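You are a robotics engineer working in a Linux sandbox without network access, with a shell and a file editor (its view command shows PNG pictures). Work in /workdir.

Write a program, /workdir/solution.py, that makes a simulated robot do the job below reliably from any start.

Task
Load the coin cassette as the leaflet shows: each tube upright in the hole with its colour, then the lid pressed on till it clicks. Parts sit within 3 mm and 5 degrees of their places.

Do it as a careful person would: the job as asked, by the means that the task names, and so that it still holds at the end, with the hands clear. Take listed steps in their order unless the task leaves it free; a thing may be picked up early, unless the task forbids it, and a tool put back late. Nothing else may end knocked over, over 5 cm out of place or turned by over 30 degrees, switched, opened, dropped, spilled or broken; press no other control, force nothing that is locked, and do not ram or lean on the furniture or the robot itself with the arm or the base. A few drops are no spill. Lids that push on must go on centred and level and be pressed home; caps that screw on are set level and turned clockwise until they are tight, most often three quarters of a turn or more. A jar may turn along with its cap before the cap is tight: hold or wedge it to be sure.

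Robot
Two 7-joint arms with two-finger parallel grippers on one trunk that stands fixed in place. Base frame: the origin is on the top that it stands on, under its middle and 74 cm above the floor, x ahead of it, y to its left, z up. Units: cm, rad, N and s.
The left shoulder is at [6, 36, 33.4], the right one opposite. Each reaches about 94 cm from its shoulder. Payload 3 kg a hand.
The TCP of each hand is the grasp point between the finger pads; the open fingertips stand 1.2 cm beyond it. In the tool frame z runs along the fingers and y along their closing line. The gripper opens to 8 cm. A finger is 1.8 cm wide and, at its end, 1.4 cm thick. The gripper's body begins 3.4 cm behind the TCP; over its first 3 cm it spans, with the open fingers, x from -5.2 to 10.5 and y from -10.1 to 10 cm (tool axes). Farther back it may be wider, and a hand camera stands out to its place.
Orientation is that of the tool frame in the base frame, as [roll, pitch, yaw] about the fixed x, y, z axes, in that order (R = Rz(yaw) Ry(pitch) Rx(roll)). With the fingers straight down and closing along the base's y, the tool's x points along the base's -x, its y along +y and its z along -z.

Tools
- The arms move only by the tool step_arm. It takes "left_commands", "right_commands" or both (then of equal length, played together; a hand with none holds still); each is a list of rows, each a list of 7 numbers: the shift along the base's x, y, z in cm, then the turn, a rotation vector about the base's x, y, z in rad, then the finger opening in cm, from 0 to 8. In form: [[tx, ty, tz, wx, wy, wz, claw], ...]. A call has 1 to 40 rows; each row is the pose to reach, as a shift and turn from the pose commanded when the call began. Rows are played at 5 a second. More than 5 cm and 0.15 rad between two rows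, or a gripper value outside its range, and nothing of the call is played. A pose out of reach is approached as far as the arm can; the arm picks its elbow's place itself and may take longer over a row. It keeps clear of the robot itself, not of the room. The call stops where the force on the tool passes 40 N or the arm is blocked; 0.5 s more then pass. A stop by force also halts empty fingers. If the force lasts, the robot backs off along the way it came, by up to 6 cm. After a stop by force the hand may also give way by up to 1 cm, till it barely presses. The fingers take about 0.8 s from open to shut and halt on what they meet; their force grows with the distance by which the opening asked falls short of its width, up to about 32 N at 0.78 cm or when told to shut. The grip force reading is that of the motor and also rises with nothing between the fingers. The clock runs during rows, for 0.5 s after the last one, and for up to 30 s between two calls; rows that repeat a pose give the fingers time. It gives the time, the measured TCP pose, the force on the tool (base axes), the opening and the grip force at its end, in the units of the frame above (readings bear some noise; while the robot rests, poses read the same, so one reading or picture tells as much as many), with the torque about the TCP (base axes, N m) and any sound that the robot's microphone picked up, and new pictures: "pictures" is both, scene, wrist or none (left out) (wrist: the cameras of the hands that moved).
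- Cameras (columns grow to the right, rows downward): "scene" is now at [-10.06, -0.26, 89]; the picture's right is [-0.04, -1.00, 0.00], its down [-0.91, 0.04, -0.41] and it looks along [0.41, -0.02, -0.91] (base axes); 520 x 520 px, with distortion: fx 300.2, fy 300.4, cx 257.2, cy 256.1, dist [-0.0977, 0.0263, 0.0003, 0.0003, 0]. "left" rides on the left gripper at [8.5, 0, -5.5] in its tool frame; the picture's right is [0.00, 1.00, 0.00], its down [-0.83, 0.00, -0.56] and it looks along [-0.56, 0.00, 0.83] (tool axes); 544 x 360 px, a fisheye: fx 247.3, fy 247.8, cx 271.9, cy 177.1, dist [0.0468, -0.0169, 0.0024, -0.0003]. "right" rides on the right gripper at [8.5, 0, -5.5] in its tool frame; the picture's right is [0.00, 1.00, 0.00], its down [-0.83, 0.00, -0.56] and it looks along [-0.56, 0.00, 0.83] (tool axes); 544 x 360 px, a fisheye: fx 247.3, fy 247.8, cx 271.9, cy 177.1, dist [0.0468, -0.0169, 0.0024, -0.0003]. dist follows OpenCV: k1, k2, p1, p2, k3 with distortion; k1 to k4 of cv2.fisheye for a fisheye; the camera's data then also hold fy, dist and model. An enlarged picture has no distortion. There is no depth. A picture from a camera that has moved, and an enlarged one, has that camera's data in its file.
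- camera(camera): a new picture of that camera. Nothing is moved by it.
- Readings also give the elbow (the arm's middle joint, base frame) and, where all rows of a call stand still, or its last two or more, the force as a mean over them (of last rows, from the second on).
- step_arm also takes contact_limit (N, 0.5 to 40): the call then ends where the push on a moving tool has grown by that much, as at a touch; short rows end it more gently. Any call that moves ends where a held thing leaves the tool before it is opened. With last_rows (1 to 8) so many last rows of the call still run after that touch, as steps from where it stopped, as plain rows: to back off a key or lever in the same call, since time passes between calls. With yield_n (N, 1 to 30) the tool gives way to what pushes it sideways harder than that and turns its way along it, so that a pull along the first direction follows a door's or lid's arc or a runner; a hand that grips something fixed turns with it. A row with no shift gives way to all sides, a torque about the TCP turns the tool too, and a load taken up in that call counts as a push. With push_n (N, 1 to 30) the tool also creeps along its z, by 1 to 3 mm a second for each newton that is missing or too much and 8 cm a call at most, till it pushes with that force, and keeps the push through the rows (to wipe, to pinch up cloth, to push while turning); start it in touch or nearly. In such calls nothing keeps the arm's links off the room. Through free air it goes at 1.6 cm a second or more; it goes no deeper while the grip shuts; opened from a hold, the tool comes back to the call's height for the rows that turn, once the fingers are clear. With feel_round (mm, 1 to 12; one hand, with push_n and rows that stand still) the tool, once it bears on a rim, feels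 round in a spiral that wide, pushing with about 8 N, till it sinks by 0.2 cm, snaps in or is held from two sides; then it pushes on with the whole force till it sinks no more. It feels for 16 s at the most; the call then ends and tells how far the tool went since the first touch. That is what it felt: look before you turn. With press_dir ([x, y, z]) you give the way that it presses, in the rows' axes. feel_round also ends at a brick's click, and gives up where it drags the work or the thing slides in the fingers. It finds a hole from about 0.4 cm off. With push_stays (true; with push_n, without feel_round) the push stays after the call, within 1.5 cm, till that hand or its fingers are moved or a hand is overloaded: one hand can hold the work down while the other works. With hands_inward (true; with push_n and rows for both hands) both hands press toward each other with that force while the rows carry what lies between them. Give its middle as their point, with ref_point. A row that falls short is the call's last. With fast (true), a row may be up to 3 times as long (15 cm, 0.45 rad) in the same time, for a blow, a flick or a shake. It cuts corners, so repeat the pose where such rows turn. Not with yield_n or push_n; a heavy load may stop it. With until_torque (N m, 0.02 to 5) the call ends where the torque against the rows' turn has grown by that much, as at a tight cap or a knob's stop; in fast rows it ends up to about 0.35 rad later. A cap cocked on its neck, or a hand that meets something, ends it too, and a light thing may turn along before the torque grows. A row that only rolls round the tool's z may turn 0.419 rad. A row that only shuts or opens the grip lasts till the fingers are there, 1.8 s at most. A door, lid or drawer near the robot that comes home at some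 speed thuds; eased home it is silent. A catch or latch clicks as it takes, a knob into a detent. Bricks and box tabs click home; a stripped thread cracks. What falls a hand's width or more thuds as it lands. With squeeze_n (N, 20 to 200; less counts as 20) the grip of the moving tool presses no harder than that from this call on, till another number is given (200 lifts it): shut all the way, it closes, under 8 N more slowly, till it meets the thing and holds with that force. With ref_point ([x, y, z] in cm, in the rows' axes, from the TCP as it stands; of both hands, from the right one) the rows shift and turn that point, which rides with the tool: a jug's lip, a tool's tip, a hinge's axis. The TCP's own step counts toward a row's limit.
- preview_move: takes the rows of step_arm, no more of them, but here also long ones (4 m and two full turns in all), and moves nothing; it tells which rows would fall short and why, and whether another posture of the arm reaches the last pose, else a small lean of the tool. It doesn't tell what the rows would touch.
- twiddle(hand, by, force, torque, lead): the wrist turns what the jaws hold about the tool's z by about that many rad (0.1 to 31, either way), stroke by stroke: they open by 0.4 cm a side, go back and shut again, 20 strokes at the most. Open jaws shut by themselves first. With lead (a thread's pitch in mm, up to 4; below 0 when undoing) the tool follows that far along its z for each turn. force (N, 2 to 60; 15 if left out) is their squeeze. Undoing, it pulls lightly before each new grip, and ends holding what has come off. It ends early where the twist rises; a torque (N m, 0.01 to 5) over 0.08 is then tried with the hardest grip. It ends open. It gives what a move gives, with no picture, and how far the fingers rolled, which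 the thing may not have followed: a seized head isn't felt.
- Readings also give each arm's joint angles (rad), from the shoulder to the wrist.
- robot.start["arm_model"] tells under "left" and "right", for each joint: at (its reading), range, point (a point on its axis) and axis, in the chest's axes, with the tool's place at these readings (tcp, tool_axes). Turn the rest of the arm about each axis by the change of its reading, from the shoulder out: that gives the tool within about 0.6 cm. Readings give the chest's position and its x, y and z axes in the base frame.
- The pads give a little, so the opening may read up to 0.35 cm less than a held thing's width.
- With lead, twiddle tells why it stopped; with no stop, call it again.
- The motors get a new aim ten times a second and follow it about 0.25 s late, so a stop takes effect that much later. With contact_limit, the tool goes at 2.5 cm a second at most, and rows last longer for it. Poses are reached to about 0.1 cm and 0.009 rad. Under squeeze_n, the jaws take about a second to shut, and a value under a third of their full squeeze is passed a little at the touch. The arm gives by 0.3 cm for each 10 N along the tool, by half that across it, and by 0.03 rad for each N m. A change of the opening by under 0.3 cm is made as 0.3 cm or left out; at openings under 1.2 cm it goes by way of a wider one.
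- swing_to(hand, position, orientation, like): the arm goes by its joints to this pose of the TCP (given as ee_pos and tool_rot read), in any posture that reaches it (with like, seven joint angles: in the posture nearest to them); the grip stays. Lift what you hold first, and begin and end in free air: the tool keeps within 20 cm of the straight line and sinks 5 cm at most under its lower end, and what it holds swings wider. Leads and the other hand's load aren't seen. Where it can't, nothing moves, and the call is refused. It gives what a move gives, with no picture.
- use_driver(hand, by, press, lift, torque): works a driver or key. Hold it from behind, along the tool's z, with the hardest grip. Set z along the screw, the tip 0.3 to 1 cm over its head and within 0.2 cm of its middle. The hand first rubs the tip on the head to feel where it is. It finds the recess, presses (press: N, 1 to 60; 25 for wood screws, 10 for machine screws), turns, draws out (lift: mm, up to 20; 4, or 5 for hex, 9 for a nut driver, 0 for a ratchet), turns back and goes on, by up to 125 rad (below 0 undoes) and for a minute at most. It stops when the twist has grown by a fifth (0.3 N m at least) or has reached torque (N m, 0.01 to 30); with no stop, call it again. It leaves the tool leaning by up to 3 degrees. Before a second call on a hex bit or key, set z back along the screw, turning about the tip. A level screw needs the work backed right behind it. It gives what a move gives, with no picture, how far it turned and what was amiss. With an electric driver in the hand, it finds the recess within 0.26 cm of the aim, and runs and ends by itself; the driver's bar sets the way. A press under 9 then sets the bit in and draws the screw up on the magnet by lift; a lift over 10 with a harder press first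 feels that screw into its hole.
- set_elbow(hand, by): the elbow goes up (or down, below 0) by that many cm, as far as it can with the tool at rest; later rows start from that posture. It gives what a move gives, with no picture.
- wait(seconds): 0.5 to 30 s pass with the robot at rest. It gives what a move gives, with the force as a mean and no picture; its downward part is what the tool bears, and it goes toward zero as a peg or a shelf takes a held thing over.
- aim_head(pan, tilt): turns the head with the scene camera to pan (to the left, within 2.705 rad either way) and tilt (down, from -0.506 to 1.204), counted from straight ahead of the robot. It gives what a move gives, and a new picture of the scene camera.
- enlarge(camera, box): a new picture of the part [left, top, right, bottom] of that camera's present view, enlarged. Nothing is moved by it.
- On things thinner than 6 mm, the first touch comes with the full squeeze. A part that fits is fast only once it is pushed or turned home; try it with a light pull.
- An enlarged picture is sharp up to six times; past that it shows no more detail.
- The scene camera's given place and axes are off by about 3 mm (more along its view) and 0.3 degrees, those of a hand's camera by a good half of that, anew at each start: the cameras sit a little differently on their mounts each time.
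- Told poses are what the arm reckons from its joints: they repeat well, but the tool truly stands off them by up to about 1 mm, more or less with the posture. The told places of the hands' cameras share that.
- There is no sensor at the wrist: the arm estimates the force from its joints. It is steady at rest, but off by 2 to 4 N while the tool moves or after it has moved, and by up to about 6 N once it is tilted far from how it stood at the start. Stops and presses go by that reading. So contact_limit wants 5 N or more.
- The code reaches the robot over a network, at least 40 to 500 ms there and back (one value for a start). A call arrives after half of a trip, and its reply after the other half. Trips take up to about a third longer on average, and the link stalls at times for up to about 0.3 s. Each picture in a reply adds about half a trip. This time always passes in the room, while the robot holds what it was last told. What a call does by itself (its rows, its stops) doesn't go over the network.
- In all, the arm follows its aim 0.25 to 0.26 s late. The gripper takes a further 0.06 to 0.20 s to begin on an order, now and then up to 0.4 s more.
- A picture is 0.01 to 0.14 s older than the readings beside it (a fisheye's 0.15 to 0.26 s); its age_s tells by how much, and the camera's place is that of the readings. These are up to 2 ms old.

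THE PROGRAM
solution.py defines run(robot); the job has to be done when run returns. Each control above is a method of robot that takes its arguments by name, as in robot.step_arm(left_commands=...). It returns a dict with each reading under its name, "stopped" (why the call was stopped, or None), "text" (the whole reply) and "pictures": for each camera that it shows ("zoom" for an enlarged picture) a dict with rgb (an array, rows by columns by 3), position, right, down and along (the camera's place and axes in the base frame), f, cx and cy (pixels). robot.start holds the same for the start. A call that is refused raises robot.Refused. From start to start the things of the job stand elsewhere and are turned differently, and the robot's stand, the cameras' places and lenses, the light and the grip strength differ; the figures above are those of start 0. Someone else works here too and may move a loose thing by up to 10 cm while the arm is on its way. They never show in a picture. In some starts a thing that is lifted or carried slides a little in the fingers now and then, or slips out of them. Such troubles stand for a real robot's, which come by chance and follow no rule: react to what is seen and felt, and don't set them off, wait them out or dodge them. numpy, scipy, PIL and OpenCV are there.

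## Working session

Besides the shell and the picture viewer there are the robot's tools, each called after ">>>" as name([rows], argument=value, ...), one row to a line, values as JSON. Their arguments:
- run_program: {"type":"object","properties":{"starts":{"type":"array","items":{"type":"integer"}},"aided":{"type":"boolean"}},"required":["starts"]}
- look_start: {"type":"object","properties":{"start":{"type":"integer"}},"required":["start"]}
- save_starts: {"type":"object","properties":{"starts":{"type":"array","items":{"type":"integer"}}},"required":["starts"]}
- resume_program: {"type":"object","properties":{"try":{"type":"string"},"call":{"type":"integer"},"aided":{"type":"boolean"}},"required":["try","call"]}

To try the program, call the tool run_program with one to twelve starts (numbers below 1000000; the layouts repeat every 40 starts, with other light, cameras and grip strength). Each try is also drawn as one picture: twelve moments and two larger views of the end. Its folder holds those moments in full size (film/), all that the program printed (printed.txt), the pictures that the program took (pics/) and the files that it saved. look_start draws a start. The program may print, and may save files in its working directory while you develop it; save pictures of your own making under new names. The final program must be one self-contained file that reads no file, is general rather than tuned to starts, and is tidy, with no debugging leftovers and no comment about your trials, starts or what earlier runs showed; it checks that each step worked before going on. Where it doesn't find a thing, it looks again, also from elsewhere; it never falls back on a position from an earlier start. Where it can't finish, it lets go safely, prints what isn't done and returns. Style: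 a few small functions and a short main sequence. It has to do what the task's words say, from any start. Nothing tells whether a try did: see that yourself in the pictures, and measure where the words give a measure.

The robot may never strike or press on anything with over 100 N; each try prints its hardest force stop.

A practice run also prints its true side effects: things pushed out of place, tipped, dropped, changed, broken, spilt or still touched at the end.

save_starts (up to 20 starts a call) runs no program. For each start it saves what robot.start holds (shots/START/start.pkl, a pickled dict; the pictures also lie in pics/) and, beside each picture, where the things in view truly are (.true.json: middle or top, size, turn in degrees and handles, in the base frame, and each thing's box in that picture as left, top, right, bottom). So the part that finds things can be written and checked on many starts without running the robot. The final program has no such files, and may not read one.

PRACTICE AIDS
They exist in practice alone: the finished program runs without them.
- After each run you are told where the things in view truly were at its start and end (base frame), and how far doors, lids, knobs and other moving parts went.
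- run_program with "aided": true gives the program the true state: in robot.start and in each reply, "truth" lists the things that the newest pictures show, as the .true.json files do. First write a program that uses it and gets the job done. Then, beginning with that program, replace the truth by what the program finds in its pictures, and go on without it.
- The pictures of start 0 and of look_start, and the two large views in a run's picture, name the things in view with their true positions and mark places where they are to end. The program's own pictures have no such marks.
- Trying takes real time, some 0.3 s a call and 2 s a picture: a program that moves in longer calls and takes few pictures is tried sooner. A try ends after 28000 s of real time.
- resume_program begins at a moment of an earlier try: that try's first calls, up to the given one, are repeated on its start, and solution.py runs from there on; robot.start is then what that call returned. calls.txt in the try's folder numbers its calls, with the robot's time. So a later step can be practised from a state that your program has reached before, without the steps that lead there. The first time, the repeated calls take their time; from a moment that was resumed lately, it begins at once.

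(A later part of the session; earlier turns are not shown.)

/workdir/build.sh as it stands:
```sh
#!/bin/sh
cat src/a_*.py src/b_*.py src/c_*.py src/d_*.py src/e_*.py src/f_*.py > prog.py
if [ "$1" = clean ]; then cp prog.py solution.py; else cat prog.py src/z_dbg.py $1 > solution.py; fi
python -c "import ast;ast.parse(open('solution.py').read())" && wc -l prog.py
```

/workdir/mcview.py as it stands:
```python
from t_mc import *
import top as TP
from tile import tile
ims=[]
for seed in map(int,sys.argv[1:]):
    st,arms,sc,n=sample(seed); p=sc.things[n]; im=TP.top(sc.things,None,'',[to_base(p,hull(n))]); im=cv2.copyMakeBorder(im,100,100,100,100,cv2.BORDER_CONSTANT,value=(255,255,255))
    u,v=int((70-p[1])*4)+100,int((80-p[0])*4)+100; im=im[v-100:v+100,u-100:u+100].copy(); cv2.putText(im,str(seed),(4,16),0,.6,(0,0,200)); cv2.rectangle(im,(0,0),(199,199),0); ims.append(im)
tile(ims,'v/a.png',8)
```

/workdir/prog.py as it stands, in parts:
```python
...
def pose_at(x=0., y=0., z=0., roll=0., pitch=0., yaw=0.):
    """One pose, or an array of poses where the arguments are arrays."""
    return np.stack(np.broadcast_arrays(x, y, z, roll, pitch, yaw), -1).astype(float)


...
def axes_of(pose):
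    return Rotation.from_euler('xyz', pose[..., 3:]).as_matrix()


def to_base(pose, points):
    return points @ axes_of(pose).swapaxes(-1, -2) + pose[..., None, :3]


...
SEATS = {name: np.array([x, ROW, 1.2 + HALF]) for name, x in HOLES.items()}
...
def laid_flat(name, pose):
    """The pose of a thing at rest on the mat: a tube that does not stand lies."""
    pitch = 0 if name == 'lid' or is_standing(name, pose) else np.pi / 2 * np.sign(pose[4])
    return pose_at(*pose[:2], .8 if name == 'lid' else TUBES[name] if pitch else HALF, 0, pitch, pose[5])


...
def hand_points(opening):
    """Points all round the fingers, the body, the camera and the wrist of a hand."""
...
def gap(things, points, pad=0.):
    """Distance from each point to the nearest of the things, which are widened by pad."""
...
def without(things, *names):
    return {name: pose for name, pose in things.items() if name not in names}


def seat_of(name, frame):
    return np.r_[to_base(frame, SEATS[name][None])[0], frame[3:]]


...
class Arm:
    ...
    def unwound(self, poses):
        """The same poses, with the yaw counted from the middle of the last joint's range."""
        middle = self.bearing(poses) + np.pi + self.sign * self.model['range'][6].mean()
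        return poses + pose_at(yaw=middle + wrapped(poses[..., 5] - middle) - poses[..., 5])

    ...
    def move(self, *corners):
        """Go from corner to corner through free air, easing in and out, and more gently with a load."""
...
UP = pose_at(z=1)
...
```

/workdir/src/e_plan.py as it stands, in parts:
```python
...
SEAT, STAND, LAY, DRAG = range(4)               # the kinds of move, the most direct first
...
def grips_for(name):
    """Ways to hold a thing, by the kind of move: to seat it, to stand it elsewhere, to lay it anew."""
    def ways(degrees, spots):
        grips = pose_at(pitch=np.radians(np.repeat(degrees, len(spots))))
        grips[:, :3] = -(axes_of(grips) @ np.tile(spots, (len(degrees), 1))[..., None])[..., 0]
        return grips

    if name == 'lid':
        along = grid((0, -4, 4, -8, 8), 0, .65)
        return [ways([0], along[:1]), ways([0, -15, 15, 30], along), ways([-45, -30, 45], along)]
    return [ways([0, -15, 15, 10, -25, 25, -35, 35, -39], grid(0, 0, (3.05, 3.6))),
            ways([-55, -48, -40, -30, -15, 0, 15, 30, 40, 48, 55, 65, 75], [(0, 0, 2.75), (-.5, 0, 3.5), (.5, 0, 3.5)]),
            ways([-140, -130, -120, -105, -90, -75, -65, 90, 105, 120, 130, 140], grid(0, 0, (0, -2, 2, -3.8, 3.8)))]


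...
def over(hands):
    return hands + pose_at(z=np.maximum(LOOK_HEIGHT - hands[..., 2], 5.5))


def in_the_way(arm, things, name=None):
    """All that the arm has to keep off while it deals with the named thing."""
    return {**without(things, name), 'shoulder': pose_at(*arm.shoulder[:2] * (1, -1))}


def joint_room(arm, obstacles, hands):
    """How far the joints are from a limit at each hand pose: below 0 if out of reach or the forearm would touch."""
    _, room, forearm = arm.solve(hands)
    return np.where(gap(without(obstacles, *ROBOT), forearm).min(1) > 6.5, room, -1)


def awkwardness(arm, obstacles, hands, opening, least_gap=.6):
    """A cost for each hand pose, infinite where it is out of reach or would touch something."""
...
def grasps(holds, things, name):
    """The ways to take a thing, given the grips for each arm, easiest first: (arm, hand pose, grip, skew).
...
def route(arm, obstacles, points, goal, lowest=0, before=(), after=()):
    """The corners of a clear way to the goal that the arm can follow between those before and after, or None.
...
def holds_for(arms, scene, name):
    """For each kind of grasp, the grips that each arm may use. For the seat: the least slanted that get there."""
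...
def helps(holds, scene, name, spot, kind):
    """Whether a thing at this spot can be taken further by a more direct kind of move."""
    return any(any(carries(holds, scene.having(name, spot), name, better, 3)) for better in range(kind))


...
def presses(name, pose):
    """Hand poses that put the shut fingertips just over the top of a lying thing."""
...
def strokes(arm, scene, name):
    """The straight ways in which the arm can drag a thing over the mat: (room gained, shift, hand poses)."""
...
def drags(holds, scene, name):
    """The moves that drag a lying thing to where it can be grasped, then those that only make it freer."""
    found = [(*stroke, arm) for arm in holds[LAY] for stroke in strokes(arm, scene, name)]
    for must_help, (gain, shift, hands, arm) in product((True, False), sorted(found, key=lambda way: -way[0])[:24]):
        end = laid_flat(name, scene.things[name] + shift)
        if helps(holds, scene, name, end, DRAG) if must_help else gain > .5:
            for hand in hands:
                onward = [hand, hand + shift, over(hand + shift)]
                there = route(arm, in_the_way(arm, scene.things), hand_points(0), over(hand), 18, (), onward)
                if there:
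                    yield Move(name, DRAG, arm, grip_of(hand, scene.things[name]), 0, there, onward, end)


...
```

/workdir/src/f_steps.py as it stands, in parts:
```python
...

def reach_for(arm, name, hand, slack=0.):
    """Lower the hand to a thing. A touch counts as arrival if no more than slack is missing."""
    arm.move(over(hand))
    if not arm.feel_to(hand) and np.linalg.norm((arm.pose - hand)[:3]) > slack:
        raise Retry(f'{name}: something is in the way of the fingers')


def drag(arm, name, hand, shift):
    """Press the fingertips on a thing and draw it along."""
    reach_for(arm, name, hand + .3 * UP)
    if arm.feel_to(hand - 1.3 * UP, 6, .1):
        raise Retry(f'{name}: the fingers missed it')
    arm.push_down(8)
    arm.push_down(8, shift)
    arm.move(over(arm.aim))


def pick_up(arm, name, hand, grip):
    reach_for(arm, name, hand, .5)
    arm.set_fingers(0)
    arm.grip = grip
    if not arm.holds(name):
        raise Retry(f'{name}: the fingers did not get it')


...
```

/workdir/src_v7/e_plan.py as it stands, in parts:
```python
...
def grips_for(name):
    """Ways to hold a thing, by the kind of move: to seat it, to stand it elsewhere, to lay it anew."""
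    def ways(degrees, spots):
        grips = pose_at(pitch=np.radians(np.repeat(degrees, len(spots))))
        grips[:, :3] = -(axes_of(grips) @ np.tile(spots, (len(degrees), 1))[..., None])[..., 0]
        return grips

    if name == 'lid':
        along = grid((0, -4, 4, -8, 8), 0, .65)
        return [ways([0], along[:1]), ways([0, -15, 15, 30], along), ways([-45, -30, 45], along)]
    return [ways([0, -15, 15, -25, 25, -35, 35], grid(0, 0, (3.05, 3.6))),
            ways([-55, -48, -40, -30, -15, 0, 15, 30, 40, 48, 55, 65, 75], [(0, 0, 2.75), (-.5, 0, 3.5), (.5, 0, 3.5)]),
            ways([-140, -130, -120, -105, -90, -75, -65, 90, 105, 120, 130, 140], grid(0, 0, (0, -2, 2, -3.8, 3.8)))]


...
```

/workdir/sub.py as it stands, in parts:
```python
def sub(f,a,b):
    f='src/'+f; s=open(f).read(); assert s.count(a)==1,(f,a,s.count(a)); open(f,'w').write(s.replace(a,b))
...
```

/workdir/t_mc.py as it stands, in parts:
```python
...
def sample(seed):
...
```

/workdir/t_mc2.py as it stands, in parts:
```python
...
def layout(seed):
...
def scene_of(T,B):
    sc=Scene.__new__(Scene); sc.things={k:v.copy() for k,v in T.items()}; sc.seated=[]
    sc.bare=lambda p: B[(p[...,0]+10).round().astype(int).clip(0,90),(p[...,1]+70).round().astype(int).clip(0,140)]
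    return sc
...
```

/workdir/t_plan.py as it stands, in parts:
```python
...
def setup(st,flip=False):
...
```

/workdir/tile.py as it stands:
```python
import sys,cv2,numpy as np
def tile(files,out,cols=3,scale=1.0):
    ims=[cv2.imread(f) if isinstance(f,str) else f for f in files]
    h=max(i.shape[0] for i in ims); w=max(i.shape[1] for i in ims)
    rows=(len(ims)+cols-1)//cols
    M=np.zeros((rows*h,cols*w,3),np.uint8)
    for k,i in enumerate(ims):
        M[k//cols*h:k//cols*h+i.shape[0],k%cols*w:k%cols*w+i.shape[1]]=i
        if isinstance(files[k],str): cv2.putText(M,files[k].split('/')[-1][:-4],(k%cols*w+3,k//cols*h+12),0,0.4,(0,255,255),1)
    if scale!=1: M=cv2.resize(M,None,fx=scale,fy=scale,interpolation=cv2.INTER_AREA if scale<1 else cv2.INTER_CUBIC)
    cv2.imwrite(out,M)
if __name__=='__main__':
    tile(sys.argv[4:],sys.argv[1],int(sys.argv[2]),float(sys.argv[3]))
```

```bash
cd /workdir && cat > e.py <<'EOF'
from sub import *
sub('e_plan.py',"ways([0, -15, 15, 10, -25, 25, -35, 35, -39], grid","ways([0, -15, 15, -25, 25, -35, 35], grid")
EOF
python e.py; ./build.sh; export OMP_NUM_THREADS=1; (nohup python t_mc.py 1000 1130 > mcB0.txt 2>&1 &) ; (nohup python t_mc.py 1130 1260 > mcB1.txt 2>&1 &) ; sleep 570; cat mcB?.txt | wc -l; grep -h '\*\*' mcB?.txt | cut -c1-170
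```

```text
1246 prog.py
117
1012 22 (17,-0,75d) **green FAIL [39.9 -5.9  3.1]  10s
1021 5 (-6,-7,-3d) **green FAIL [ 29.  -22.8   4.3]  36s
1183 4 (-22,19,-82d) **yellow FAIL [53.  11.6  3.2]  25s
```

```bash
cd /workdir && sleep 500; cat mcB?.txt | wc -l; grep -h '\*\*' mcB?.txt | cut -c1-170
```

```text
239
1012 22 (17,-0,75d) **green FAIL [39.9 -5.9  3.1]  10s
1021 5 (-6,-7,-3d) **green FAIL [ 29.  -22.8   4.3]  36s
1074 15 (0,-6,-3d) **lid FAIL [ 44.9 -11.4   4.6]  22s
1120 19 (19,-5,32d) **green FAIL [ 21.3 -26.8   2.2]  9s
1183 4 (-22,19,-82d) **yellow FAIL [53.  11.6  3.2]  25s
1190 18 (12,-8,18d) **orange FAIL [46.7  1.7  4.8]  15s
1191 3 (23,-21,59d) **purple FAIL [  8.3 -24.6   2.4]  10s
1233 6 (20,2,27d) **blue FAIL [ 46.7 -18.5   5.2]  20s
1243 7 (5,24,88d) **purple FAIL [ 16.1 -40.5   4.6]  13s
```

```bash
cd /workdir && export OMP_NUM_THREADS=1; python mcview.py 1012 1021 1074 1120 1183 1190 1191 1233 1243
```

```text
(no output)
```

View /workdir/v/a.png

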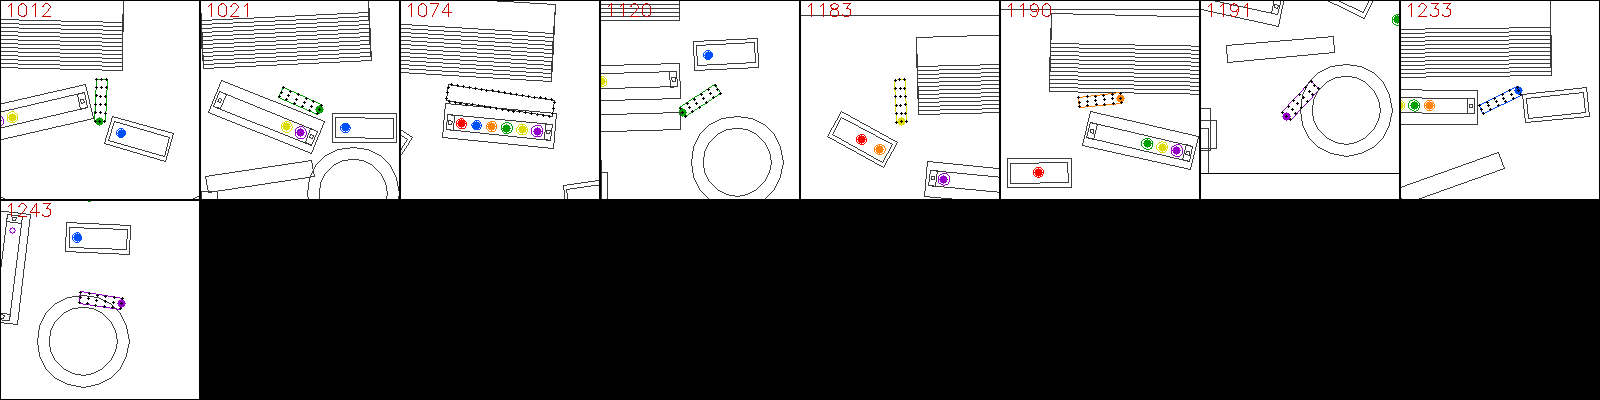

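```bash
cd /workdir && export OMP_NUM_THREADS=1; cat > t_dr.py <<'EOF'
from t_mc import *
for seed in map(int,sys.argv[1:]):
    st,arms,sc,n=sample(seed); H=holds_for(arms,sc,n); print(seed,n,sc.things[n][[0,1,5]],'grasps',[len(grasps(H[k],sc.things,n)) for k in range(3)])
    for arm in arms:
        ob={**in_the_way(arm, sc.things, n), 'margin': pose_at()}; c=awkwardness(arm,ob,arm.unwound(presses(n,sc.things[n])),0)
        print('  ',arm.side,'presses',(c<np.inf).sum(),[(round(float(gain),1),shift[:2].round().astype(int).tolist(),'H'*helps(H,sc,n,laid_flat(n,sc.things[n]+shift),DRAG)) for gain,shift,hands in strokes(arm,sc,n)],flush=True)
EOF
(timeout 500 python t_dr.py 1012 1021 1120 1183 > /tmp/a0 & timeout 500 python t_dr.py 1190 1191 1233 1243 >/tmp/a1; wait); cat /tmp/a0 /tmp/a1 | tr -d "'" | cut -c1-260
```

```text
1012 green [39.9 -5.9  3.1] grasps [0, 0, 0]
   left presses 0 []
   right presses 0 []
1021 green [ 29.  -22.8   4.3] grasps [0, 0, 0]
   left presses 41 [(-0.3, [-1, -2], ), (-1.0, [-2, -5], ), (0.1, [1, 2], ), (0.1, [2, 5], ), (-0.1, [3, 7], ), (-0.5, [4, 9], )]
   right presses 30 [(-0.3, [-1, -2], ), (-1.0, [-2, -5], ), (0.1, [1, 2], ), (0.1, [2, 5], ), (-0.1, [3, 7], ), (-0.5, [4, 9], )]
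1120 green [ 21.3 -26.8   2.2] grasps [0, 0, 0]
   left presses 6 [(-0.6, [-1, 2], )]
   right presses 0 []
1183 yellow [53.  11.6  3.2] grasps [0, 0, 0]
   left presses 20 [(0.1, [-2, 0], ), (-0.1, [2, 0], ), (-0.1, [5, 0], ), (-0.0, [7, 0], ), (-0.0, [10, 0], )]
   right presses 11 [(0.1, [-2, 0], ), (-0.1, [2, 0], )]
1190 orange [46.7  1.7  4.8] grasps [0, 0, 0]
   left presses 3 [(-0.2, [0, -2], )]
   right presses 3 [(-0.2, [0, -2], )]
1191 purple [  8.3 -24.6   2.4] grasps [0, 2, 0]
   left presses 3 []
   right presses 7 [(1.4, [-2, 2], ), (-1.0, [2, -2], )]
1233 blue [ 46.7 -18.5   5.2] grasps [0, 0, 0]
   left presses 34 [(0.3, [1, -2], ), (0.0, [2, -4], ), (-0.8, [3, -7], ), (-1.5, [4, -9], )]
   right presses 9 [(0.3, [1, -2], )]
1243 purple [ 16.1 -40.5   4.6] grasps [0, 0, 0]
   left presses 0 []
   right presses 9 [(0.8, [0, -2], ), (2.0, [-1, -5], H), (3.6, [-1, -7], H), (5.2, [-2, -10], H), (6.7, [-2, -12], H), (-0.3, [0, 2], )]
```

```bash
cd /workdir && export OMP_NUM_THREADS=1; cat > t_dr2.py <<'EOF'
from t_mc import *
from t_mc2 import layout, scene_of
for a in sys.argv[1:]:
    if ':' in a:
        seed,n=a.split(':'); arms,_=setup(0); sc=scene_of(*layout(int(seed)))
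        for m in list(SEATS)[:list(SEATS).index(n)]: sc.things[m]=seat_of(m,sc.things['frame']); sc.seated.append(m)
    else: st,arms,sc,n=sample(int(a))
    print(a,n,sc.things[n][[0,1,5]])
    for arm in arms:
        S=sorted(strokes(arm,sc,n),key=lambda s:-s[0])[:2]
        for gain,shift,hands in S[-1:]:
            for h in hands[:4]:
                ob=in_the_way(arm,sc.things); Z=h+pose_at(z=np.array([0,2,4,6,8,10.5]))
                print('  ',arm.side,shift[:2],h[:3],np.degrees(h[4:]).round(),'room',joint_room(arm,ob,Z).round(2).tolist(),'gap',gap(without(ob,n),to_base(Z,hand_points(0))).min(1),[bool(route(arm,ob,hand_points(0),l,lo,(),[h])) for l,lo in ((over(h),18),(h+4*UP,0))])
EOF
timeout 500 python t_dr2.py 1191 1243 244:green 74:purple 188:green | cut -c1-220
```

```text
1191 purple [  8.3 -24.6   2.4]
   right [ 1.8 -1.7] [  5.6 -21.4   4.7] [-57. 225.] room [0.18, 0.15, 0.13, 0.12, 0.11, 0.1] gap [ 2.4  2.1  0.9 -0.4 -0.4 -0.4] [True, True]
1243 purple [ 16.1 -40.5   4.6]
   right [-1.5 -9.9] [ 15.8 -45.    4.7] [-57. 135.] room [0.2, 0.18, 0.17, 0.15, 0.15, 0.14] gap [ 2.1  2.1  1.  -0.9 -0.9 -0.9] [False, False]
   right [-1.5 -9.9] [ 16.  -44.8   4.7] [-57. 165.] room [0.18, 0.16, 0.14, 0.13, 0.12, 0.12] gap [ 1.4  1.4  0.1 -1.  -1.6 -1.6] [False, False]
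   right [-1.5 -9.9] [ 15.6 -45.1   4.7] [-57. 105.] room [0.17, 0.15, 0.13, 0.12, 0.11, 0.11] gap [ 1.3  1.3 -0.  -1.  -1.7 -1.7] [False, False]
244:green green [ 15.  -27.8   2.3]
   left [-8.4  9.2] [ 15.3 -27.4   4.6] [-57. 225.] room [0.4, 0.39, 0.39, 0.39, 0.39, 0.39] gap [ 1.5  1.5 -0.  -0.8 -2.5 -2.5] [False, False]
   left [-8.4  9.2] [ 16.8 -29.1   4.6] [-57. 210.] room [0.57, 0.57, 0.58, 0.58, 0.59, 0.6] gap [ 1.3  1.6 -0.  -0.8 -2.4 -2.4] [False, False]
   left [-8.4  9.2] [ 15.5 -27.7   4.6] [-57. 195.] room [0.73, 0.74, 0.75, 0.76, 0.77, 0.79] gap [ 0.7  0.7 -0.  -1.5 -2.8 -3.2] [False, False]
   left [-8.4  9.2] [ 18.3 -30.8   4.6] [-57. 195.] room [0.66, 0.68, 0.7, 0.72, 0.74, 0.75] gap [ 2.   2.  -0.  -0.8 -2.  -2. ] [False, False]
   right [-8.4  9.2] [ 15.3 -27.4   4.6] [-57. 225.] room [0.19, 0.16, 0.15, 0.14, 0.13, 0.12] gap [ 1.5  1.5  0.3 -0.8 -1.5 -1.5] [False, False]
   right [-8.4  9.2] [ 16.7 -29.    4.6] [-57. 225.] room [0.19, 0.17, 0.15, 0.14, 0.13, 0.13] gap [ 1.4  1.4  0.2 -0.8 -1.6 -1.6] [False, False]
   right [-8.4  9.2] [ 16.9 -29.2   4.6] [-57. 195.] room [0.18, 0.16, 0.14, 0.13, 0.12, 0.12] gap [ 1.2  1.2  0.  -0.8 -1.8 -1.8] [False, False]
   right [-8.4  9.2] [ 18.2 -30.7   4.6] [-57. 210.] room [0.21, 0.18, 0.17, 0.16, 0.15, 0.15] gap [ 1.6  2.1  1.  -0.8 -0.9 -0.9] [False, True]
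74:purple purple [ 15.  -45.3   4.2]
   right [-1.3 -2.1] [ 13.1 -49.3   4.7] [-57. 120.] room [0.25, 0.23, 0.22, 0.21, 0.2, 0.2] gap [2.4 3.1 1.3 0.8 0.8 0.8] [True, True]
   right [-1.3 -2.1] [ 12.8 -49.3   4.7] [-57.  90.] room [0.23, 0.21, 0.19, 0.18, 0.17, 0.17] gap [2.4 2.6 1.  0.1 0.1 0.1] [True, True]
   right [-1.3 -2.1] [ 14.  -47.2   4.8] [ 43. 300.] room [0.04, 0.02, 0.01, 0.01, 0.0, 0.01] gap [0.2 2.2 3.7 3.3 2.1 1. ] [False, True]
   right [-1.3 -2.1] [ 12.8 -49.    4.8] [ 43. 270.] room [0.05, 0.03, 0.02, 0.01, 0.01, 0.01] gap [0.2 2.2 4.1 3.4 2.2 1.1] [False, True]
188:green green [ 16.9 -42.5   4.3]
   right [2.7 7. ] [ 17.4 -42.6   4.6] [-57. 165.] room [0.19, 0.17, 0.16, 0.14, 0.14, 0.13] gap [ 1.6  1.6  0.4 -0.8 -1.4 -1.4] [False, False]
   right [2.7 7. ] [ 17.3 -42.7   4.6] [-57. 150.] room [0.2, 0.18, 0.16, 0.15, 0.14, 0.14] gap [ 2.   2.   0.8 -0.8 -1.  -1. ] [False, False]
   right [2.7 7. ] [ 16.6 -44.6   4.6] [-57. 165.] room [0.2, 0.18, 0.16, 0.15, 0.14, 0.13] gap [ 1.8  1.8  0.6 -0.8 -1.2 -1.2] [False, False]
   right [2.7 7. ] [ 18.  -40.9   4.6] [-57. 135.] room [0.18, 0.16, 0.14, 0.13, 0.12, 0.12] gap [ 1.2  1.2 -0.  -0.8 -1.8 -1.8] [False, False]
```

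```bash
cd /workdir && export OMP_NUM_THREADS=1; cat > e.py <<'EOF'
from sub import *
sub('e_plan.py','''def in_the_way(''','''def behind(hand):
    """Over the pose and a little back along the fingers, which gets a slanted hand out from under a shoulder."""
    return over(hand) + pose_at(*5 * axes_of(hand)[:2, 2])


def in_the_way(''')
sub('e_plan.py',"onward = [hand, hand + shift, over(hand + shift)]","onward = [hand, hand + shift, behind(hand + shift)]")
sub('e_plan.py',"hand_points(0), over(hand), 18, (), onward)","hand_points(0), behind(hand), 18, (), onward)")
sub('f_steps.py','''def reach_for(arm, name, hand, slack=0.):
    """Lower the hand to a thing. A touch counts as arrival if no more than slack is missing."""
    arm.move(over(hand))
''','''def reach_for(arm, name, start, hand, slack=0.):
    """Lower the hand to a thing. A touch counts as arrival if no more than slack is missing."""
    arm.move(start)
''')
sub('f_steps.py',"reach_for(arm, name, hand + .3 * UP)","reach_for(arm, name, behind(hand), hand + .3 * UP)")
sub('f_steps.py',"reach_for(arm, name, hand, .5)","reach_for(arm, name, over(hand), hand, .5)")
sub('f_steps.py',"""shift)
    arm.move(over(arm.aim))""","""shift)
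    arm.move(behind(arm.aim))""")
EOF
python e.py; ./build.sh; pkill -f t_mc.py; D=$(grep -h 'DRAG\|\*\*' mcB?.txt | cut -d' ' -f1); cat mcB?.txt | wc -l; echo $D; A=$(echo $D | tr ' ' '\n' | awk 'NR%2'); B=$(echo $D | tr ' ' '\n' | awk 'NR%2==0'); (timeout 560 python t_mc.py $A > /tmp/a0 & timeout 560 python t_mc.py $B >/tmp/a1; wait); cat /tmp/a0 /tmp/a1 | cut -c1-150
```

```text
1251 prog.py
255
1007 1012 1017 1021 1025 1035 1042 1050 1065 1067 1069 1074 1086 1120 1132 1148 1157 1163 1164 1171 1172 1181 1183 1185 1190 1191 1209 1214 1220 1221 1233 1234 1243
1007 1 (-17,-18,51d) pRDRAG([25 11]>[17 20]) pLz8(g130 [17 21]) pRz14(g75 [39 21]) pLz18  21s
1017 29 (-4,-10,8d) lLDRAG([ 23 -14]>[15  4]) lLz15(g30 [15  5]) lLz19  25s
1025 22 (2,-7,-6d) rLDRAG([30  7]>[28 27]) rLz15(g-40 [28 27]) rRz15  14s
1042 22 (-7,-20,-37d) gRDRAG([16 13]>[23 31]) gLz32(g-55 [24 31]) gRz15  25s
1065 27 (-0,-8,9d) lLDRAG([ 23 -14]>[14 -3]) lLz18(g30 [15 -4]) lLz19  19s
1069 16 (-2,-8,-2d) lLDRAG([ 26 -15]>[18 -1]) lLz19  20s
1086 21 (-25,4,23d) rLDRAG([38 14]>[29 31]) rLz14(g-40 [29 32]) rLz15  17s
1132 24 (24,6,12d) pRDRAG([ 43 -31]>[ 46 -50]) pRz14(g-48 [ 46 -51]) pRz23  32s
1157 9 (-16,0,-80d) rLDRAG([43 15]>[25 13]) rLz15(g-55 [26 14]) rLz15  16s
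1164 7 (0,18,-82d) bRDRAG([ 22 -34]>[ 22 -51]) bRz8(g140 [ 22 -52]) bLz18(g-55 [ 45 -42]) bLz15  17s
1172 29 (-0,-7,5d) lLDRAG([ 27 -16]>[ 17 -14]) lLz19  18s
1183 4 (-22,19,-82d) **yellow FAIL [53.  11.6  3.2]  23s
1190 18 (12,-8,18d) **orange FAIL [46.7  1.7  4.8]  12s
1209 11 (3,-7,9d) gLDRAG([35 -2]>[34 12]) gLz8(g-90 [35 13]) gLz14(g75 [24  9]) gRz15  25s
1220 13 (17,2,66d) bLDRAG([ 42 -19]>[ 43 -20]) bRz18(g-90 [ 44 -20]) bLz14(g75 [21  3]) bRz15  24s
1233 6 (20,2,27d) **blue FAIL [ 46.7 -18.5   5.2]  20s
1243 7 (5,24,88d) pRDRAG([ 16 -40]>[ 14 -52]) pRz14(g-40 [ 14 -53]) pRz23  16s
1012 22 (17,-0,75d) **green FAIL [39.9 -5.9  3.1]  11s
1021 5 (-6,-7,-3d) **green FAIL [ 29.  -22.8   4.3]  36s
1035 5 (-4,-11,25d) gRDRAG([ 34 -22]>[ 34 -42]) gRz18(g130 [ 35 -42]) gRz14(g75 [33 15]) gRz16t  27s
1050 10 (-10,7,13d) oLDRAG([32  3]>[ 35 -13]) oRz18(g-90 [ 36 -14]) oLz14(g75 [51 24]) oLz15  30s
1067 1 (-2,-8,-3d) lLDRAG([32 -6]>[37 13]) lLz19  27s
1074 15 (0,-6,-3d) **lid FAIL [ 44.9 -11.4   4.6]  20s
1120 19 (19,-5,32d) **green FAIL [ 21.3 -26.8   2.2]  10s
1148 0 (-3,-9,-6d) lLDRAG([31  1]>[21  5]) lRz19  36s
1163 18 (16,3,-64d) yLDRAG([37  8]>[39  8]) yLz12(g-65 [39  9]) yLz14(g75 [48 27]) yLz15  62s
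1171 27 (16,1,85d) bLDRAG([ 31 -30]>[ 36 -29]) bRz18(g-75 [ 36 -30]) bLz14(g75 [39 30]) bLz18  25s
1181 23 (4,-29,62d) gLDRAG([ 13 -25]>[ 25 -27]) gLz18(g90 [ 25 -27]) gLz14(g75 [45 18]) gLz15  17s
1185 22 (-16,-0,81d) rLDRAG([33 26]>[25 25]) rRz12(g-90 [25 26]) rLz15(g-48 [18  3]) rRz15  18s
1191 3 (23,-21,59d) pRDRAG([  8 -25]>[  6 -22]) pRDRAG([  6 -23]>[  4 -21]) **purple FAIL [  4.7 -21.2   2.4]  145s
1214 11 (1,-9,-3d) lLDRAG([33  0]>[23 -2]) lLz19  35s
1221 9 (-1,-8,4d) rLDRAG([33  1]>[ 33 -19]) rLz15(g105 [ 33 -19]) rLz14(g75 [54 42]) rLz15  24s
1234 29 (-2,-8,2d) lLDRAG([ 25 -16]>[14 -5]) lLz19  19s
```

```bash
cd /workdir; cp -r src src_v8; ./build.sh; cat lg.sh
```

```text
1251 prog.py
#!/bin/sh
# short view of logs: repeated lines are folded
for d in "$@"; do echo "== $d"; grep -v -e '  carry' -e "  set_elbow" -e 'SURVEY' -e '  vote' $d/log.txt | grep -v "contact_limit': [0-9]*}.*  $" | grep -v "contact_limit': 6}" | sed -E 's/ hand would fall short: row [0-9, ]*\(row [0-9]*: the arm / /; s/; (another|no clear).*//; s/stopped in row [0-9]* \([a-z]* hand\)://; s/; the commanded.*//; s/ [0-9]+s\]/]/; s/ +/ /g' | awk '/ fit/{ n=split($0,a,"col "); split($0,b," q \\["); if (a[2]+0>0.4 && b[2]+0>0.55) next } /PLAN/{ sub(/there.*grip/,"grip") } / preview/{k=$3 $4 $5 $6 $7 $8; if (k==last){c++; next} last=k} !/ preview/{last=""} {if(c){print "   +" c " more"; c=0} print}' | cut -c1-${W:-150}; done
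```

>>> run_program(starts=[71,210,219,205,207])

```text
start 71: the program ran to its end; ended at 1022 s after 583 calls; force stops 0; side effects: none; picture: runs/051_start71/film.png
truly, at the start (base frame, cm): cassette frame middle [30.0, -12.6, 6.4], turned -84.0 degrees; two euro tube middle [16.5, -29.7, 5.3], turned 136.0 degrees; one euro tube middle [21.5, 29.8, 1.3], turned -18.0 degrees; fifty cent tube middle [16.5, -50.4, 5.3], turned 88.0 degrees; twenty cent tube middle [18.4, 9.5, 6.0], turned -80.0 degrees; ten cent tube middle [27.8, -38.2, 6.0], turned -119.0 degrees; five cent tube middle [19.9, 14.1, 6.0], turned -91.0 degrees; cassette lid middle [3.6, -14.6, 0.8], turned -27.0 degrees; leaflet middle [53.0, -15.5, 13.3], turned -92.0 degrees; tube stand middle [26.2, -42.7, 1.4], turned -110.0 degrees; masking tape middle [55.8, -63.0, 1.3], turned -90.0 degrees
truly, at the end (base frame, cm): cassette frame middle [30.0, -12.6, 6.4], turned -84.0 degrees; two euro tube middle [29.3, -3.1, 6.5], turned 138.0 degrees; one euro tube middle [29.8, -6.9, 6.5], turned 12.0 degrees; fifty cent tube middle [30.1, -10.7, 6.5], turned -44.0 degrees; twenty cent tube middle [30.5, -14.5, 6.5], turned -53.0 degrees; ten cent tube middle [31.0, -18.2, 6.5], turned 120.0 degrees; five cent tube middle [31.4, -22.0, 6.5], turned 109.0 degrees; cassette lid middle [30.4, -12.5, 12.7], turned -84.0 degrees
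lid: no way to reach it
done

start 210: the program ran to its end; ended at 825 s after 375 calls; force stops 1, the hardest at 65 N; side effects: none; picture: runs/051_start210/film.png
truly, at the start (base frame, cm): cassette frame middle [24.9, -6.5, 6.4], turned -92.0 degrees; two euro tube middle [36.4, -11.8, 5.3], turned -3.0 degrees; one euro tube middle [27.3, 16.9, 5.3], turned -165.0 degrees; fifty cent tube middle [5.2, -14.6, 5.3], turned 72.0 degrees; twenty cent tube middle [36.3, 18.2, 6.0], turned -55.0 degrees; ten cent tube middle [30.9, -28.7, 6.0], turned -108.0 degrees; five cent tube middle [35.7, 23.0, 6.0], turned -66.0 degrees; cassette lid middle [14.8, -4.1, 0.8], turned -94.0 degrees; leaflet middle [51.9, -11.8, 13.3], turned -92.0 degrees; tube stand middle [35.7, 23.0, 1.4], turned -83.0 degrees; tube stand middle [30.2, -33.5, 1.4], turned -99.0 degrees
truly, at the end (base frame, cm): cassette frame middle [24.9, -6.5, 6.4], turned -92.0 degrees; two euro tube middle [25.6, 2.9, 6.5], turned 85.0 degrees; one euro tube middle [25.5, -0.9, 6.5], turned -125.0 degrees; fifty cent tube middle [25.4, -4.6, 6.5], turned 31.0 degrees; twenty cent tube middle [25.2, -8.5, 6.5], turned -53.0 degrees; ten cent tube middle [25.1, -12.2, 6.5], turned 56.0 degrees; five cent tube middle [24.9, -16.1, 6.5], turned 29.0 degrees; cassette lid middle [25.3, -6.6, 12.7], turned 88.0 degrees
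done

start 219: the program ran to its end; ended at 1011 s after 494 calls; force stops 0; side effects: none; picture: runs/051_start219/film.png
truly, at the start (base frame, cm): cassette frame middle [25.6, -7.5, 6.4], turned -89.0 degrees; two euro tube middle [36.6, -12.4, 5.3], turned -97.0 degrees; one euro tube middle [14.0, 11.6, 5.3], turned -38.0 degrees; fifty cent tube middle [14.6, -26.9, 5.3], turned -68.0 degrees; twenty cent tube middle [34.0, 13.9, 6.0], turned -67.0 degrees; ten cent tube middle [32.6, -28.4, 6.0], turned -96.0 degrees; five cent tube middle [34.4, 18.7, 6.0], turned -78.0 degrees; cassette lid middle [15.8, -8.1, 0.8], turned -88.0 degrees; leaflet middle [50.4, -0.9, 13.3], turned -90.0 degrees; tube stand middle [34.4, 18.7, 1.4], turned -95.0 degrees; tube stand middle [32.8, -33.2, 1.4], turned -87.0 degrees
truly, at the end (base frame, cm): cassette frame middle [25.6, -7.5, 6.4], turned -89.0 degrees; two euro tube middle [25.8, 2.0, 6.5], turned 168.0 degrees; one euro tube middle [25.9, -1.8, 6.5], turned 146.0 degrees; fifty cent tube middle [25.9, -5.6, 6.5], turned -50.0 degrees; twenty cent tube middle [26.0, -9.4, 6.5], turned -97.0 degrees; ten cent tube middle [26.1, -13.2, 6.5], turned 68.0 degrees; five cent tube middle [26.2, -17.0, 6.5], turned -123.0 degrees; cassette lid middle [26.0, -7.5, 12.7], turned -89.0 degrees
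done

start 205: the program ran to its end; ended at 1175 s after 653 calls; force stops 0; side effects: none; picture: runs/051_start205/film.png
truly, at the start (base frame, cm): cassette frame middle [25.2, -14.5, 6.4], turned 68.0 degrees; two euro tube middle [1.0, -16.0, 5.3], turned -53.0 degrees; one euro tube middle [28.2, 17.2, 5.3], turned 91.0 degrees; fifty cent tube middle [32.9, -33.3, 5.3], turned 180.0 degrees; twenty cent tube middle [10.8, 6.9, 6.0], turned -71.0 degrees; ten cent tube middle [22.4, -34.2, 6.0], turned -99.0 degrees; five cent tube middle [11.6, 11.7, 6.0], turned -82.0 degrees; cassette lid middle [10.3, -13.0, 0.8], turned -82.0 degrees; leaflet middle [47.5, -19.5, 13.3], turned -88.0 degrees; tube stand middle [22.4, -39.0, 1.4], turned -90.0 degrees
truly, at the end (base frame, cm): cassette frame middle [25.2, -14.5, 6.4], turned 68.0 degrees; two euro tube middle [21.2, -23.1, 6.5], turned -103.0 degrees; one euro tube middle [22.7, -19.6, 6.5], turned -167.0 degrees; fifty cent tube middle [24.1, -16.1, 6.5], turned 79.0 degrees; twenty cent tube middle [25.5, -12.6, 6.5], turned -81.0 degrees; ten cent tube middle [27.0, -9.1, 6.5], turned -78.0 degrees; five cent tube middle [28.4, -5.6, 6.5], turned -86.0 degrees; cassette lid middle [24.8, -14.4, 12.7], turned -112.0 degrees
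the left hand fell short
purple: no way to carry it
done

start 207: the program ran to its end; ended at 829 s after 473 calls; force stops 0; side effects: none; picture: runs/051_start207/film.png
truly, at the start (base frame, cm): cassette frame middle [23.9, -17.6, 6.4], turned 174.0 degrees; two euro tube middle [19.4, -32.9, 5.3], turned 74.0 degrees; one euro tube middle [41.1, -5.3, 5.3], turned -164.0 degrees; fifty cent tube middle [41.9, -38.3, 5.3], turned -111.0 degrees; twenty cent tube middle [35.8, 12.1, 6.0], turned -58.0 degrees; ten cent tube middle [31.9, -35.3, 6.0], turned -104.0 degrees; five cent tube middle [35.5, 16.8, 6.0], turned -69.0 degrees; cassette lid middle [24.0, 11.6, 0.8], turned 101.0 degrees; leaflet middle [56.3, -14.8, 13.3], turned -91.0 degrees; tube stand middle [31.5, -40.1, 1.4], turned -95.0 degrees; tube stand middle [35.5, 16.8, 1.4], turned -86.0 degrees; masking tape middle [65.8, -58.0, 1.3], turned -90.0 degrees
truly, at the end (base frame, cm): cassette frame middle [24.0, -17.4, 6.4], turned 175.0 degrees; two euro tube middle [33.3, -18.7, 6.5], turned 49.0 degrees; one euro tube middle [29.6, -18.4, 6.5], turned -18.0 degrees; fifty cent tube middle [25.8, -18.0, 6.5], turned -93.0 degrees; twenty cent tube middle [22.0, -17.6, 6.5], turned 11.0 degrees; ten cent tube middle [18.2, -17.2, 6.5], turned -63.0 degrees; five cent tube middle [14.5, -16.9, 6.5], turned -38.0 degrees; cassette lid middle [23.9, -17.8, 12.7], turned 175.0 degrees
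done
```

```bash
cd /workdir; grep -v 'preview\|vote\|swing_to' runs/051_start210/log.txt | sed 's/SURVEY \(.\).*; lid/SURVEY \1 lid/' | tail -32 | cut -c1-260; grep -n 'passed\|over 40\|blocked\|backed' runs/051_start210/log.txt runs/051_start210/calls.txt | cut -c1-300; grep LEANT runs/051*/log.txt | grep -v 'first touch'
```

```text
[262 613s]   set_elbow right 20 [-12.7, -48.4, 57.1] [-2.8, 0.9, 2.3, 2.3, -0.5, 1.6, -1.9] 
[271 644s] SURVEY 4 lid 2.64 (15.1,-4.1,0.8 p0 y266) ['red', 'blue', 'orange', 'green', 'yellow', 'purple'] wall 65.75
[280 678s] PLAN lid left there [30.   66.   42.    0.    0.15  1.57] [44.   40.   42.    0.   -0.17  2.09] [16.58  5.86 18.    0.   -0.5   2.62] [16.58  5.86 14.    0.   -0.5   2.62] grip [-6.62  9.39  0.56  0.    0.5   2.02] top 14 DRAG [11.81  2.65  4.64]
[280 678s]   carry [14.5   7.06  3.48  0.   -0.5   2.62] [11.24 13.82  3.48  0.   -0.5   2.62] [13.32 12.62 14.    0.   -0.5   2.62]
[284 685s]   set_elbow left 5.6 [4.0, 27.99, 64.99] [-0.1, -0.2, 1.2, 2.7, 0.5, 1.0, 0.2] 
[285 695s]   fit lid [15.066, -4.104, 0.8, 0.0, 0.0, 4.638] -> [14.572, -4.267, 0.758, 0.0, 0.0, 4.638] q [0.83, 0.83, 0.83, 0.83, 0.83, 0.83, 0.83, 0.83, 0.83, 0.83] col 0.86
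[287 701s]   step left {'contact_limit': 8} [14.04, 6.86, 3.74] F [-0.6, 0.1, -0.8] w 0.0  
[288 703s]   step left {'contact_limit': 6} [14.09, 6.88, 3.11] F [-1.3, -0.7, -0.6] w 0.0 stopped in row 10 (left hand): the force on the tool changed by as much as was asked; the  
[289 705s]   step left {'push_n': 8, 'press_dir': [0, 0, -1]} [14.09, 6.85, 3.11] F [-0.4, -2.8, 1.5] w 0.0 stopped in row 4 (left hand): the force on the tool passed its limit at 65 N (the readings 
[290 709s]   step left {'push_n': 8, 'press_dir': [0, 0, -1]} [10.96, 13.47, 3.09] F [0.1, -4.8, 9.8] w 0.0  
[297 719s]   set_elbow left 20 [-13.0, 48.5, 56.8] [-2.8, 0.9, 2.3, 2.3, -0.5, 1.6, -1.9] 
[307 762s] SURVEY 4 lid 2.61 (11.9,2.4,0.8 p0 y266) ['red', 'blue', 'orange', 'green', 'yellow', 'purple'] wall 65.75
[313 776s] PLAN lid right there [ 30.   -66.    42.     0.     0.15   4.71] [ 32.   -40.    42.     0.    -0.19   4.68] [11.92  2.43 18.    0.   -0.52  4.64] [11.92  2.43 14.    0.   -0.52  4.64] grip [-0.49  0.   -0.86  0.    0.52  0.  ] top 15 STAND [48.   3
[313 776s]   carry [11.92  2.43 15.    0.   -0.52  4.64] [48.   33.   15.    0.   -0.52  2.09] [48.   33.    7.79  0.   -0.52  2.09]
[317 787s]   fit lid [11.921, 2.435, 0.8, 0.0, 0.0, 4.638] -> [11.818, 2.338, 1.053, 0.0, 0.0, 4.647] q [0.84, 0.84, 0.84, 0.84, 0.84, 0.84, 0.84, 0.84, 0.84, 0.84] col 0.70
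[320 798s]   step right {'contact_limit': 8} [11.8, 2.34, 1.83] F [1.1, 1.4, 0.2] w 6.61  
[326 815s]   step right {'contact_limit': 15} [47.95, 33.0, 7.91] F [0.9, -0.7, 1.0] w 4.14  
[328 820s]   step right {'contact_limit': 6} [47.92, 33.01, 1.86] F [0.4, -0.7, 0.6] w 4.14  
[336 830s]   set_elbow right 12.5 [-2.72, -33.89, 64.8] [-0.5, -0.5, -0.3, 2.3, -0.1, 1.4, -2.4] 
[340 872s] SURVEY 4 lid 1.85 (48.4,32.4,0.8 p0 y300) ['red', 'blue', 'orange', 'green', 'yellow', 'purple'] wall 65.75
[344 884s] PLAN lid left there [30.   66.   42.    0.    0.15  1.57] [48.37 32.39 18.    0.    0.    2.09] [48.37 32.39 14.    0.    0.    2.09] grip [ 0.   0.  -0.7  0.   0.   0. ] top 19 SEAT 
[344 884s]   carry [48.37 32.39  8.    0.    0.    2.09] [22.   8.  18.9  0.   0.   1.8] [12.06 -6.06 18.9   0.    0.    1.52] [12.06 -6.06 18.9   0.    0.    1.52]
[347 893s]   fit lid [48.372, 32.388, 0.8, 0.0, 0.0, 2.093] -> [47.969, 32.685, 0.756, 0.0, 0.0, 2.091] q [0.85, 0.85, 0.85, 0.85, 0.85, 0.85, 0.85, 0.85, 0.85, 0.85] col 0.73
[350 900s]   step left {'contact_limit': 8} [47.95, 32.68, 1.5] F [-2.3, -0.1, -2.1] w 6.61  
[356 914s]   step left {'contact_limit': 15} [12.06, -6.05, 18.92] F [-1.5, -1.5, -3.6] w 4.14  
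[357 926s]   fit cassette [25.144, -6.776, 0.0, 0.0, 0.0, 4.658] -> [24.65, -6.523, -0.108, 0.002, -0.001, 4.67] q [0.62, 0.61, 0.61, 0.61, 0.61, 0.61, 0.61, 0.61, 0.62, 0.6] col 2.05
[358 934s]   fit lid [0.0, 0.0, -0.7, 0.0, 0.0, 0.0] -> [-0.097, 0.231, -0.739, 0.001, -0.003, -0.001] q [0.65, 0.65, 0.75, 0.41, 0.4, 0.35] col 0.28
[362 948s]   step left {'contact_limit': 8} [25.28, -6.48, 13.49] F [-1.4, 1.0, 1.8] w 4.14 stopped in row 21 (left hand): the force on the tool changed by as much as was asked; the  
[363 952s]   step left {'contact_limit': 22} [25.3, -6.51, 13.37] F [-3.4, -1.5, -0.6] w 4.14 stopped in row 12 (left hand): the force on the tool changed by as much as was asked; the  snap
[371 962s]   set_elbow left 1.6 [-2.1, 33.61, 64.91] [-0.6, -0.5, -0.3, 2.3, -0.0, 1.4, -2.4] 
[375 989s] SURVEY 4 lid inf (26.0,-6.9,12.7 p0 y268) ['red', 'blue', 'orange', 'green', 'yellow', 'purple', 'lid'] wall 65.75
[375 989s] END
runs/051_start210/log.txt:92:[289 705s]   step left {'push_n': 8, 'press_dir': [0, 0, -1]} [14.09, 6.85, 3.11] F [-0.4, -2.8, 1.5] w 0.0 stopped in row 4 (left hand): the force on the tool passed its limit at 65 N (the readings 
```

```bash
cd /workdir && W=150 ./lg.sh runs/051_start205 | grep -v 'preview\| more' | head -30; W=150 ./lg.sh runs/051_start71 | grep -v 'preview\| more' | tail -14
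```

```text
== runs/051_start205
[94] PLAN purple right grip [ 2.04 0. -1.84 0. -0.84 0. ] top 23 STAND [39. 12. 7.33]
[134] PLAN purple left grip [ 0. 0. -3.05 0. 0. 0. ] top 18 SEAT 
[146] RETRY the left hand fell short
[163] swing_to left 0 [-3.72, 47.91, 62.2] [-2.8, 0.5, 2.0, 2.1, -0.3, 1.5, -2.2] 
[164] swing_to left 0 [10.59, 43.11, 65.01] [-2.8, -0.0, 1.7, 1.9, 0.1, 1.4, -2.6] 
[165] swing_to left 0 [12.0, 40.51, 65.19] [-2.2, -0.1, 1.1, 2.0, 0.1, 1.4, -2.5] 
[166] swing_to left 0 [11.79, 35.8, 65.51] [-1.8, -0.2, 0.8, 2.1, 0.1, 1.4, -2.5] 
[167] swing_to left 0 [7.89, 31.8, 65.71] [-1.3, -0.4, 0.4, 2.2, 0.1, 1.4, -2.5] 
[168] swing_to left 0 [1.19, 30.7, 65.31] [-0.9, -0.5, -0.0, 2.3, 0.1, 1.4, -2.5] 
[187] PLAN purple left grip [ 0. 0. -3.05 0. 0. 0. ] top 18 SEAT 
[207] RETRY purple: no way to carry it
[240] PLAN purple left grip [ 0. 0. -3.05 0. 0. 0. ] top 18 SEAT 
[301] PLAN yellow right grip [ 1.29 -0. -2.76 0. -0.44 0. ] top 16 SEAT 
[336] PLAN green left grip [ 0. 0. -3.05 0. 0. 0. ] top 15 SEAT 
[383] PLAN orange right grip [-0.79 0. -2.95 0. 0.26 0. ] top 16 SEAT 
[387] fit orange [9.847, 6.18, 5.95, 0.0, 0.0, 4.491] -> [10.802, 6.859, 5.925, 0.0, 0.0, 4.491] q [0.54, 0.54, 0.54, 0.35, 0.35, 0.32, 0.35, 0.75, 0.
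[485] PLAN blue right grip [-2.49 0. -1.16 0. 1.13 0. ] top 23 STAND [27. 12. 3.67]
[489] fit blue [22.111, -34.379, 5.95, 0.0, 0.0, 2.394] -> [22.373, -34.18, 5.987, 0.0, 0.0, 2.394] q [0.44, 0.86, 0.33, 0.86, 0.86, 0.86, 0.67, 0.55,
[543] PLAN blue right grip [ 0. 0. -3.05 0. 0. 0. ] top 22 SEAT 
[571] swing_to right 0 [-3.81, -47.9, 62.18] [-2.8, 0.5, 2.0, 2.1, -0.3, 1.5, -2.2] 
[572] swing_to right 0 [9.09, -43.68, 65.0] [-2.6, 0.0, 1.6, 1.9, 0.1, 1.4, -2.5] 
[573] swing_to right 0 [11.79, -39.51, 65.4] [-2.0, -0.1, 0.9, 2.0, 0.1, 1.4, -2.5] 
[574] swing_to right 0 [9.21, -33.4, 65.82] [-1.4, -0.3, 0.4, 2.2, 0.1, 1.4, -2.5] 
[575] swing_to right 0 [1.29, -30.69, 65.3] [-0.9, -0.5, -0.0, 2.3, 0.1, 1.4, -2.5] 
[584] PLAN red right grip [ 0. 0. -3.05 0. 0. 0. ] top 15 SEAT 
[597] fit frame [25.067, -14.57, 0.0, 0.0, 0.0, 1.173] -> [25.131, -14.53, 0.024, 0.002, 0.005, 1.182] q [0.53, 0.54, 0.54, 0.54, 0.54, 0.54, 0.53, 0.
[612] swing_to right 0 [-3.81, -48.11, 62.11] [-2.8, 0.5, 2.0, 2.1, -0.3, 1.5, -2.2] 
[613] swing_to right 0 [9.0, -43.69, 65.01] [-2.7, 0.0, 1.6, 1.9, 0.1, 1.4, -2.5] 
[614] swing_to right 0 [11.78, -39.69, 65.3] [-2.0, -0.1, 1.0, 2.0, 0.1, 1.4, -2.5] 
[333] PLAN blue right grip [ 0.93 0. -3.48 0. -0.26 0. ] top 16 SEAT 
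[393] PLAN red right grip [-0.79 0. -2.95 0. 0.26 0. ] top 16 SEAT 
[491] RETRY lid: no way to reach it
[516] PLAN lid left grip [ 4.09 -0. 0.17 0. -0.26 0. ] top 41 STAND [42. 27. -0.52]
[539] swing_to left 0 [-3.62, 48.0, 62.2] [-2.8, 0.5, 2.0, 2.1, -0.3, 1.5, -2.2] 
[540] swing_to left 0 [9.91, 43.31, 65.0] [-2.8, -0.0, 1.7, 1.9, 0.1, 1.4, -2.5] 
[541] swing_to left 0 [11.89, 40.9, 65.2] [-2.2, -0.1, 1.2, 2.0, 0.1, 1.4, -2.5] 
[542] swing_to left 0 [11.7, 36.2, 65.59] [-1.8, -0.2, 0.8, 2.1, 0.1, 1.4, -2.5] 
[543] swing_to left 0 [7.89, 32.01, 65.79] [-1.3, -0.3, 0.4, 2.2, 0.1, 1.4, -2.5] 
[544] swing_to left 0 [1.2, 30.71, 65.31] [-0.9, -0.5, -0.0, 2.3, 0.1, 1.4, -2.5] 
[552] PLAN lid left grip [ 0. 0. -0.7 0. 0. 0. ] top 19 SEAT 
[566] fit lid [0.0, 0.0, -0.7, 0.0, 0.0, 0.0] -> [0.064, -0.012, -0.423, -0.0, 0.005, -0.002] q [0.53, 0.74, 0.41, 0.44, 0.31, 0.35] col 0.33
[571] step left {'contact_limit': 22} [30.39, -12.73, 13.33] F [1.4, 0.2, 1.1] w 4.18 the force on the tool changed by as much as was asked; the snap
[583] END
```

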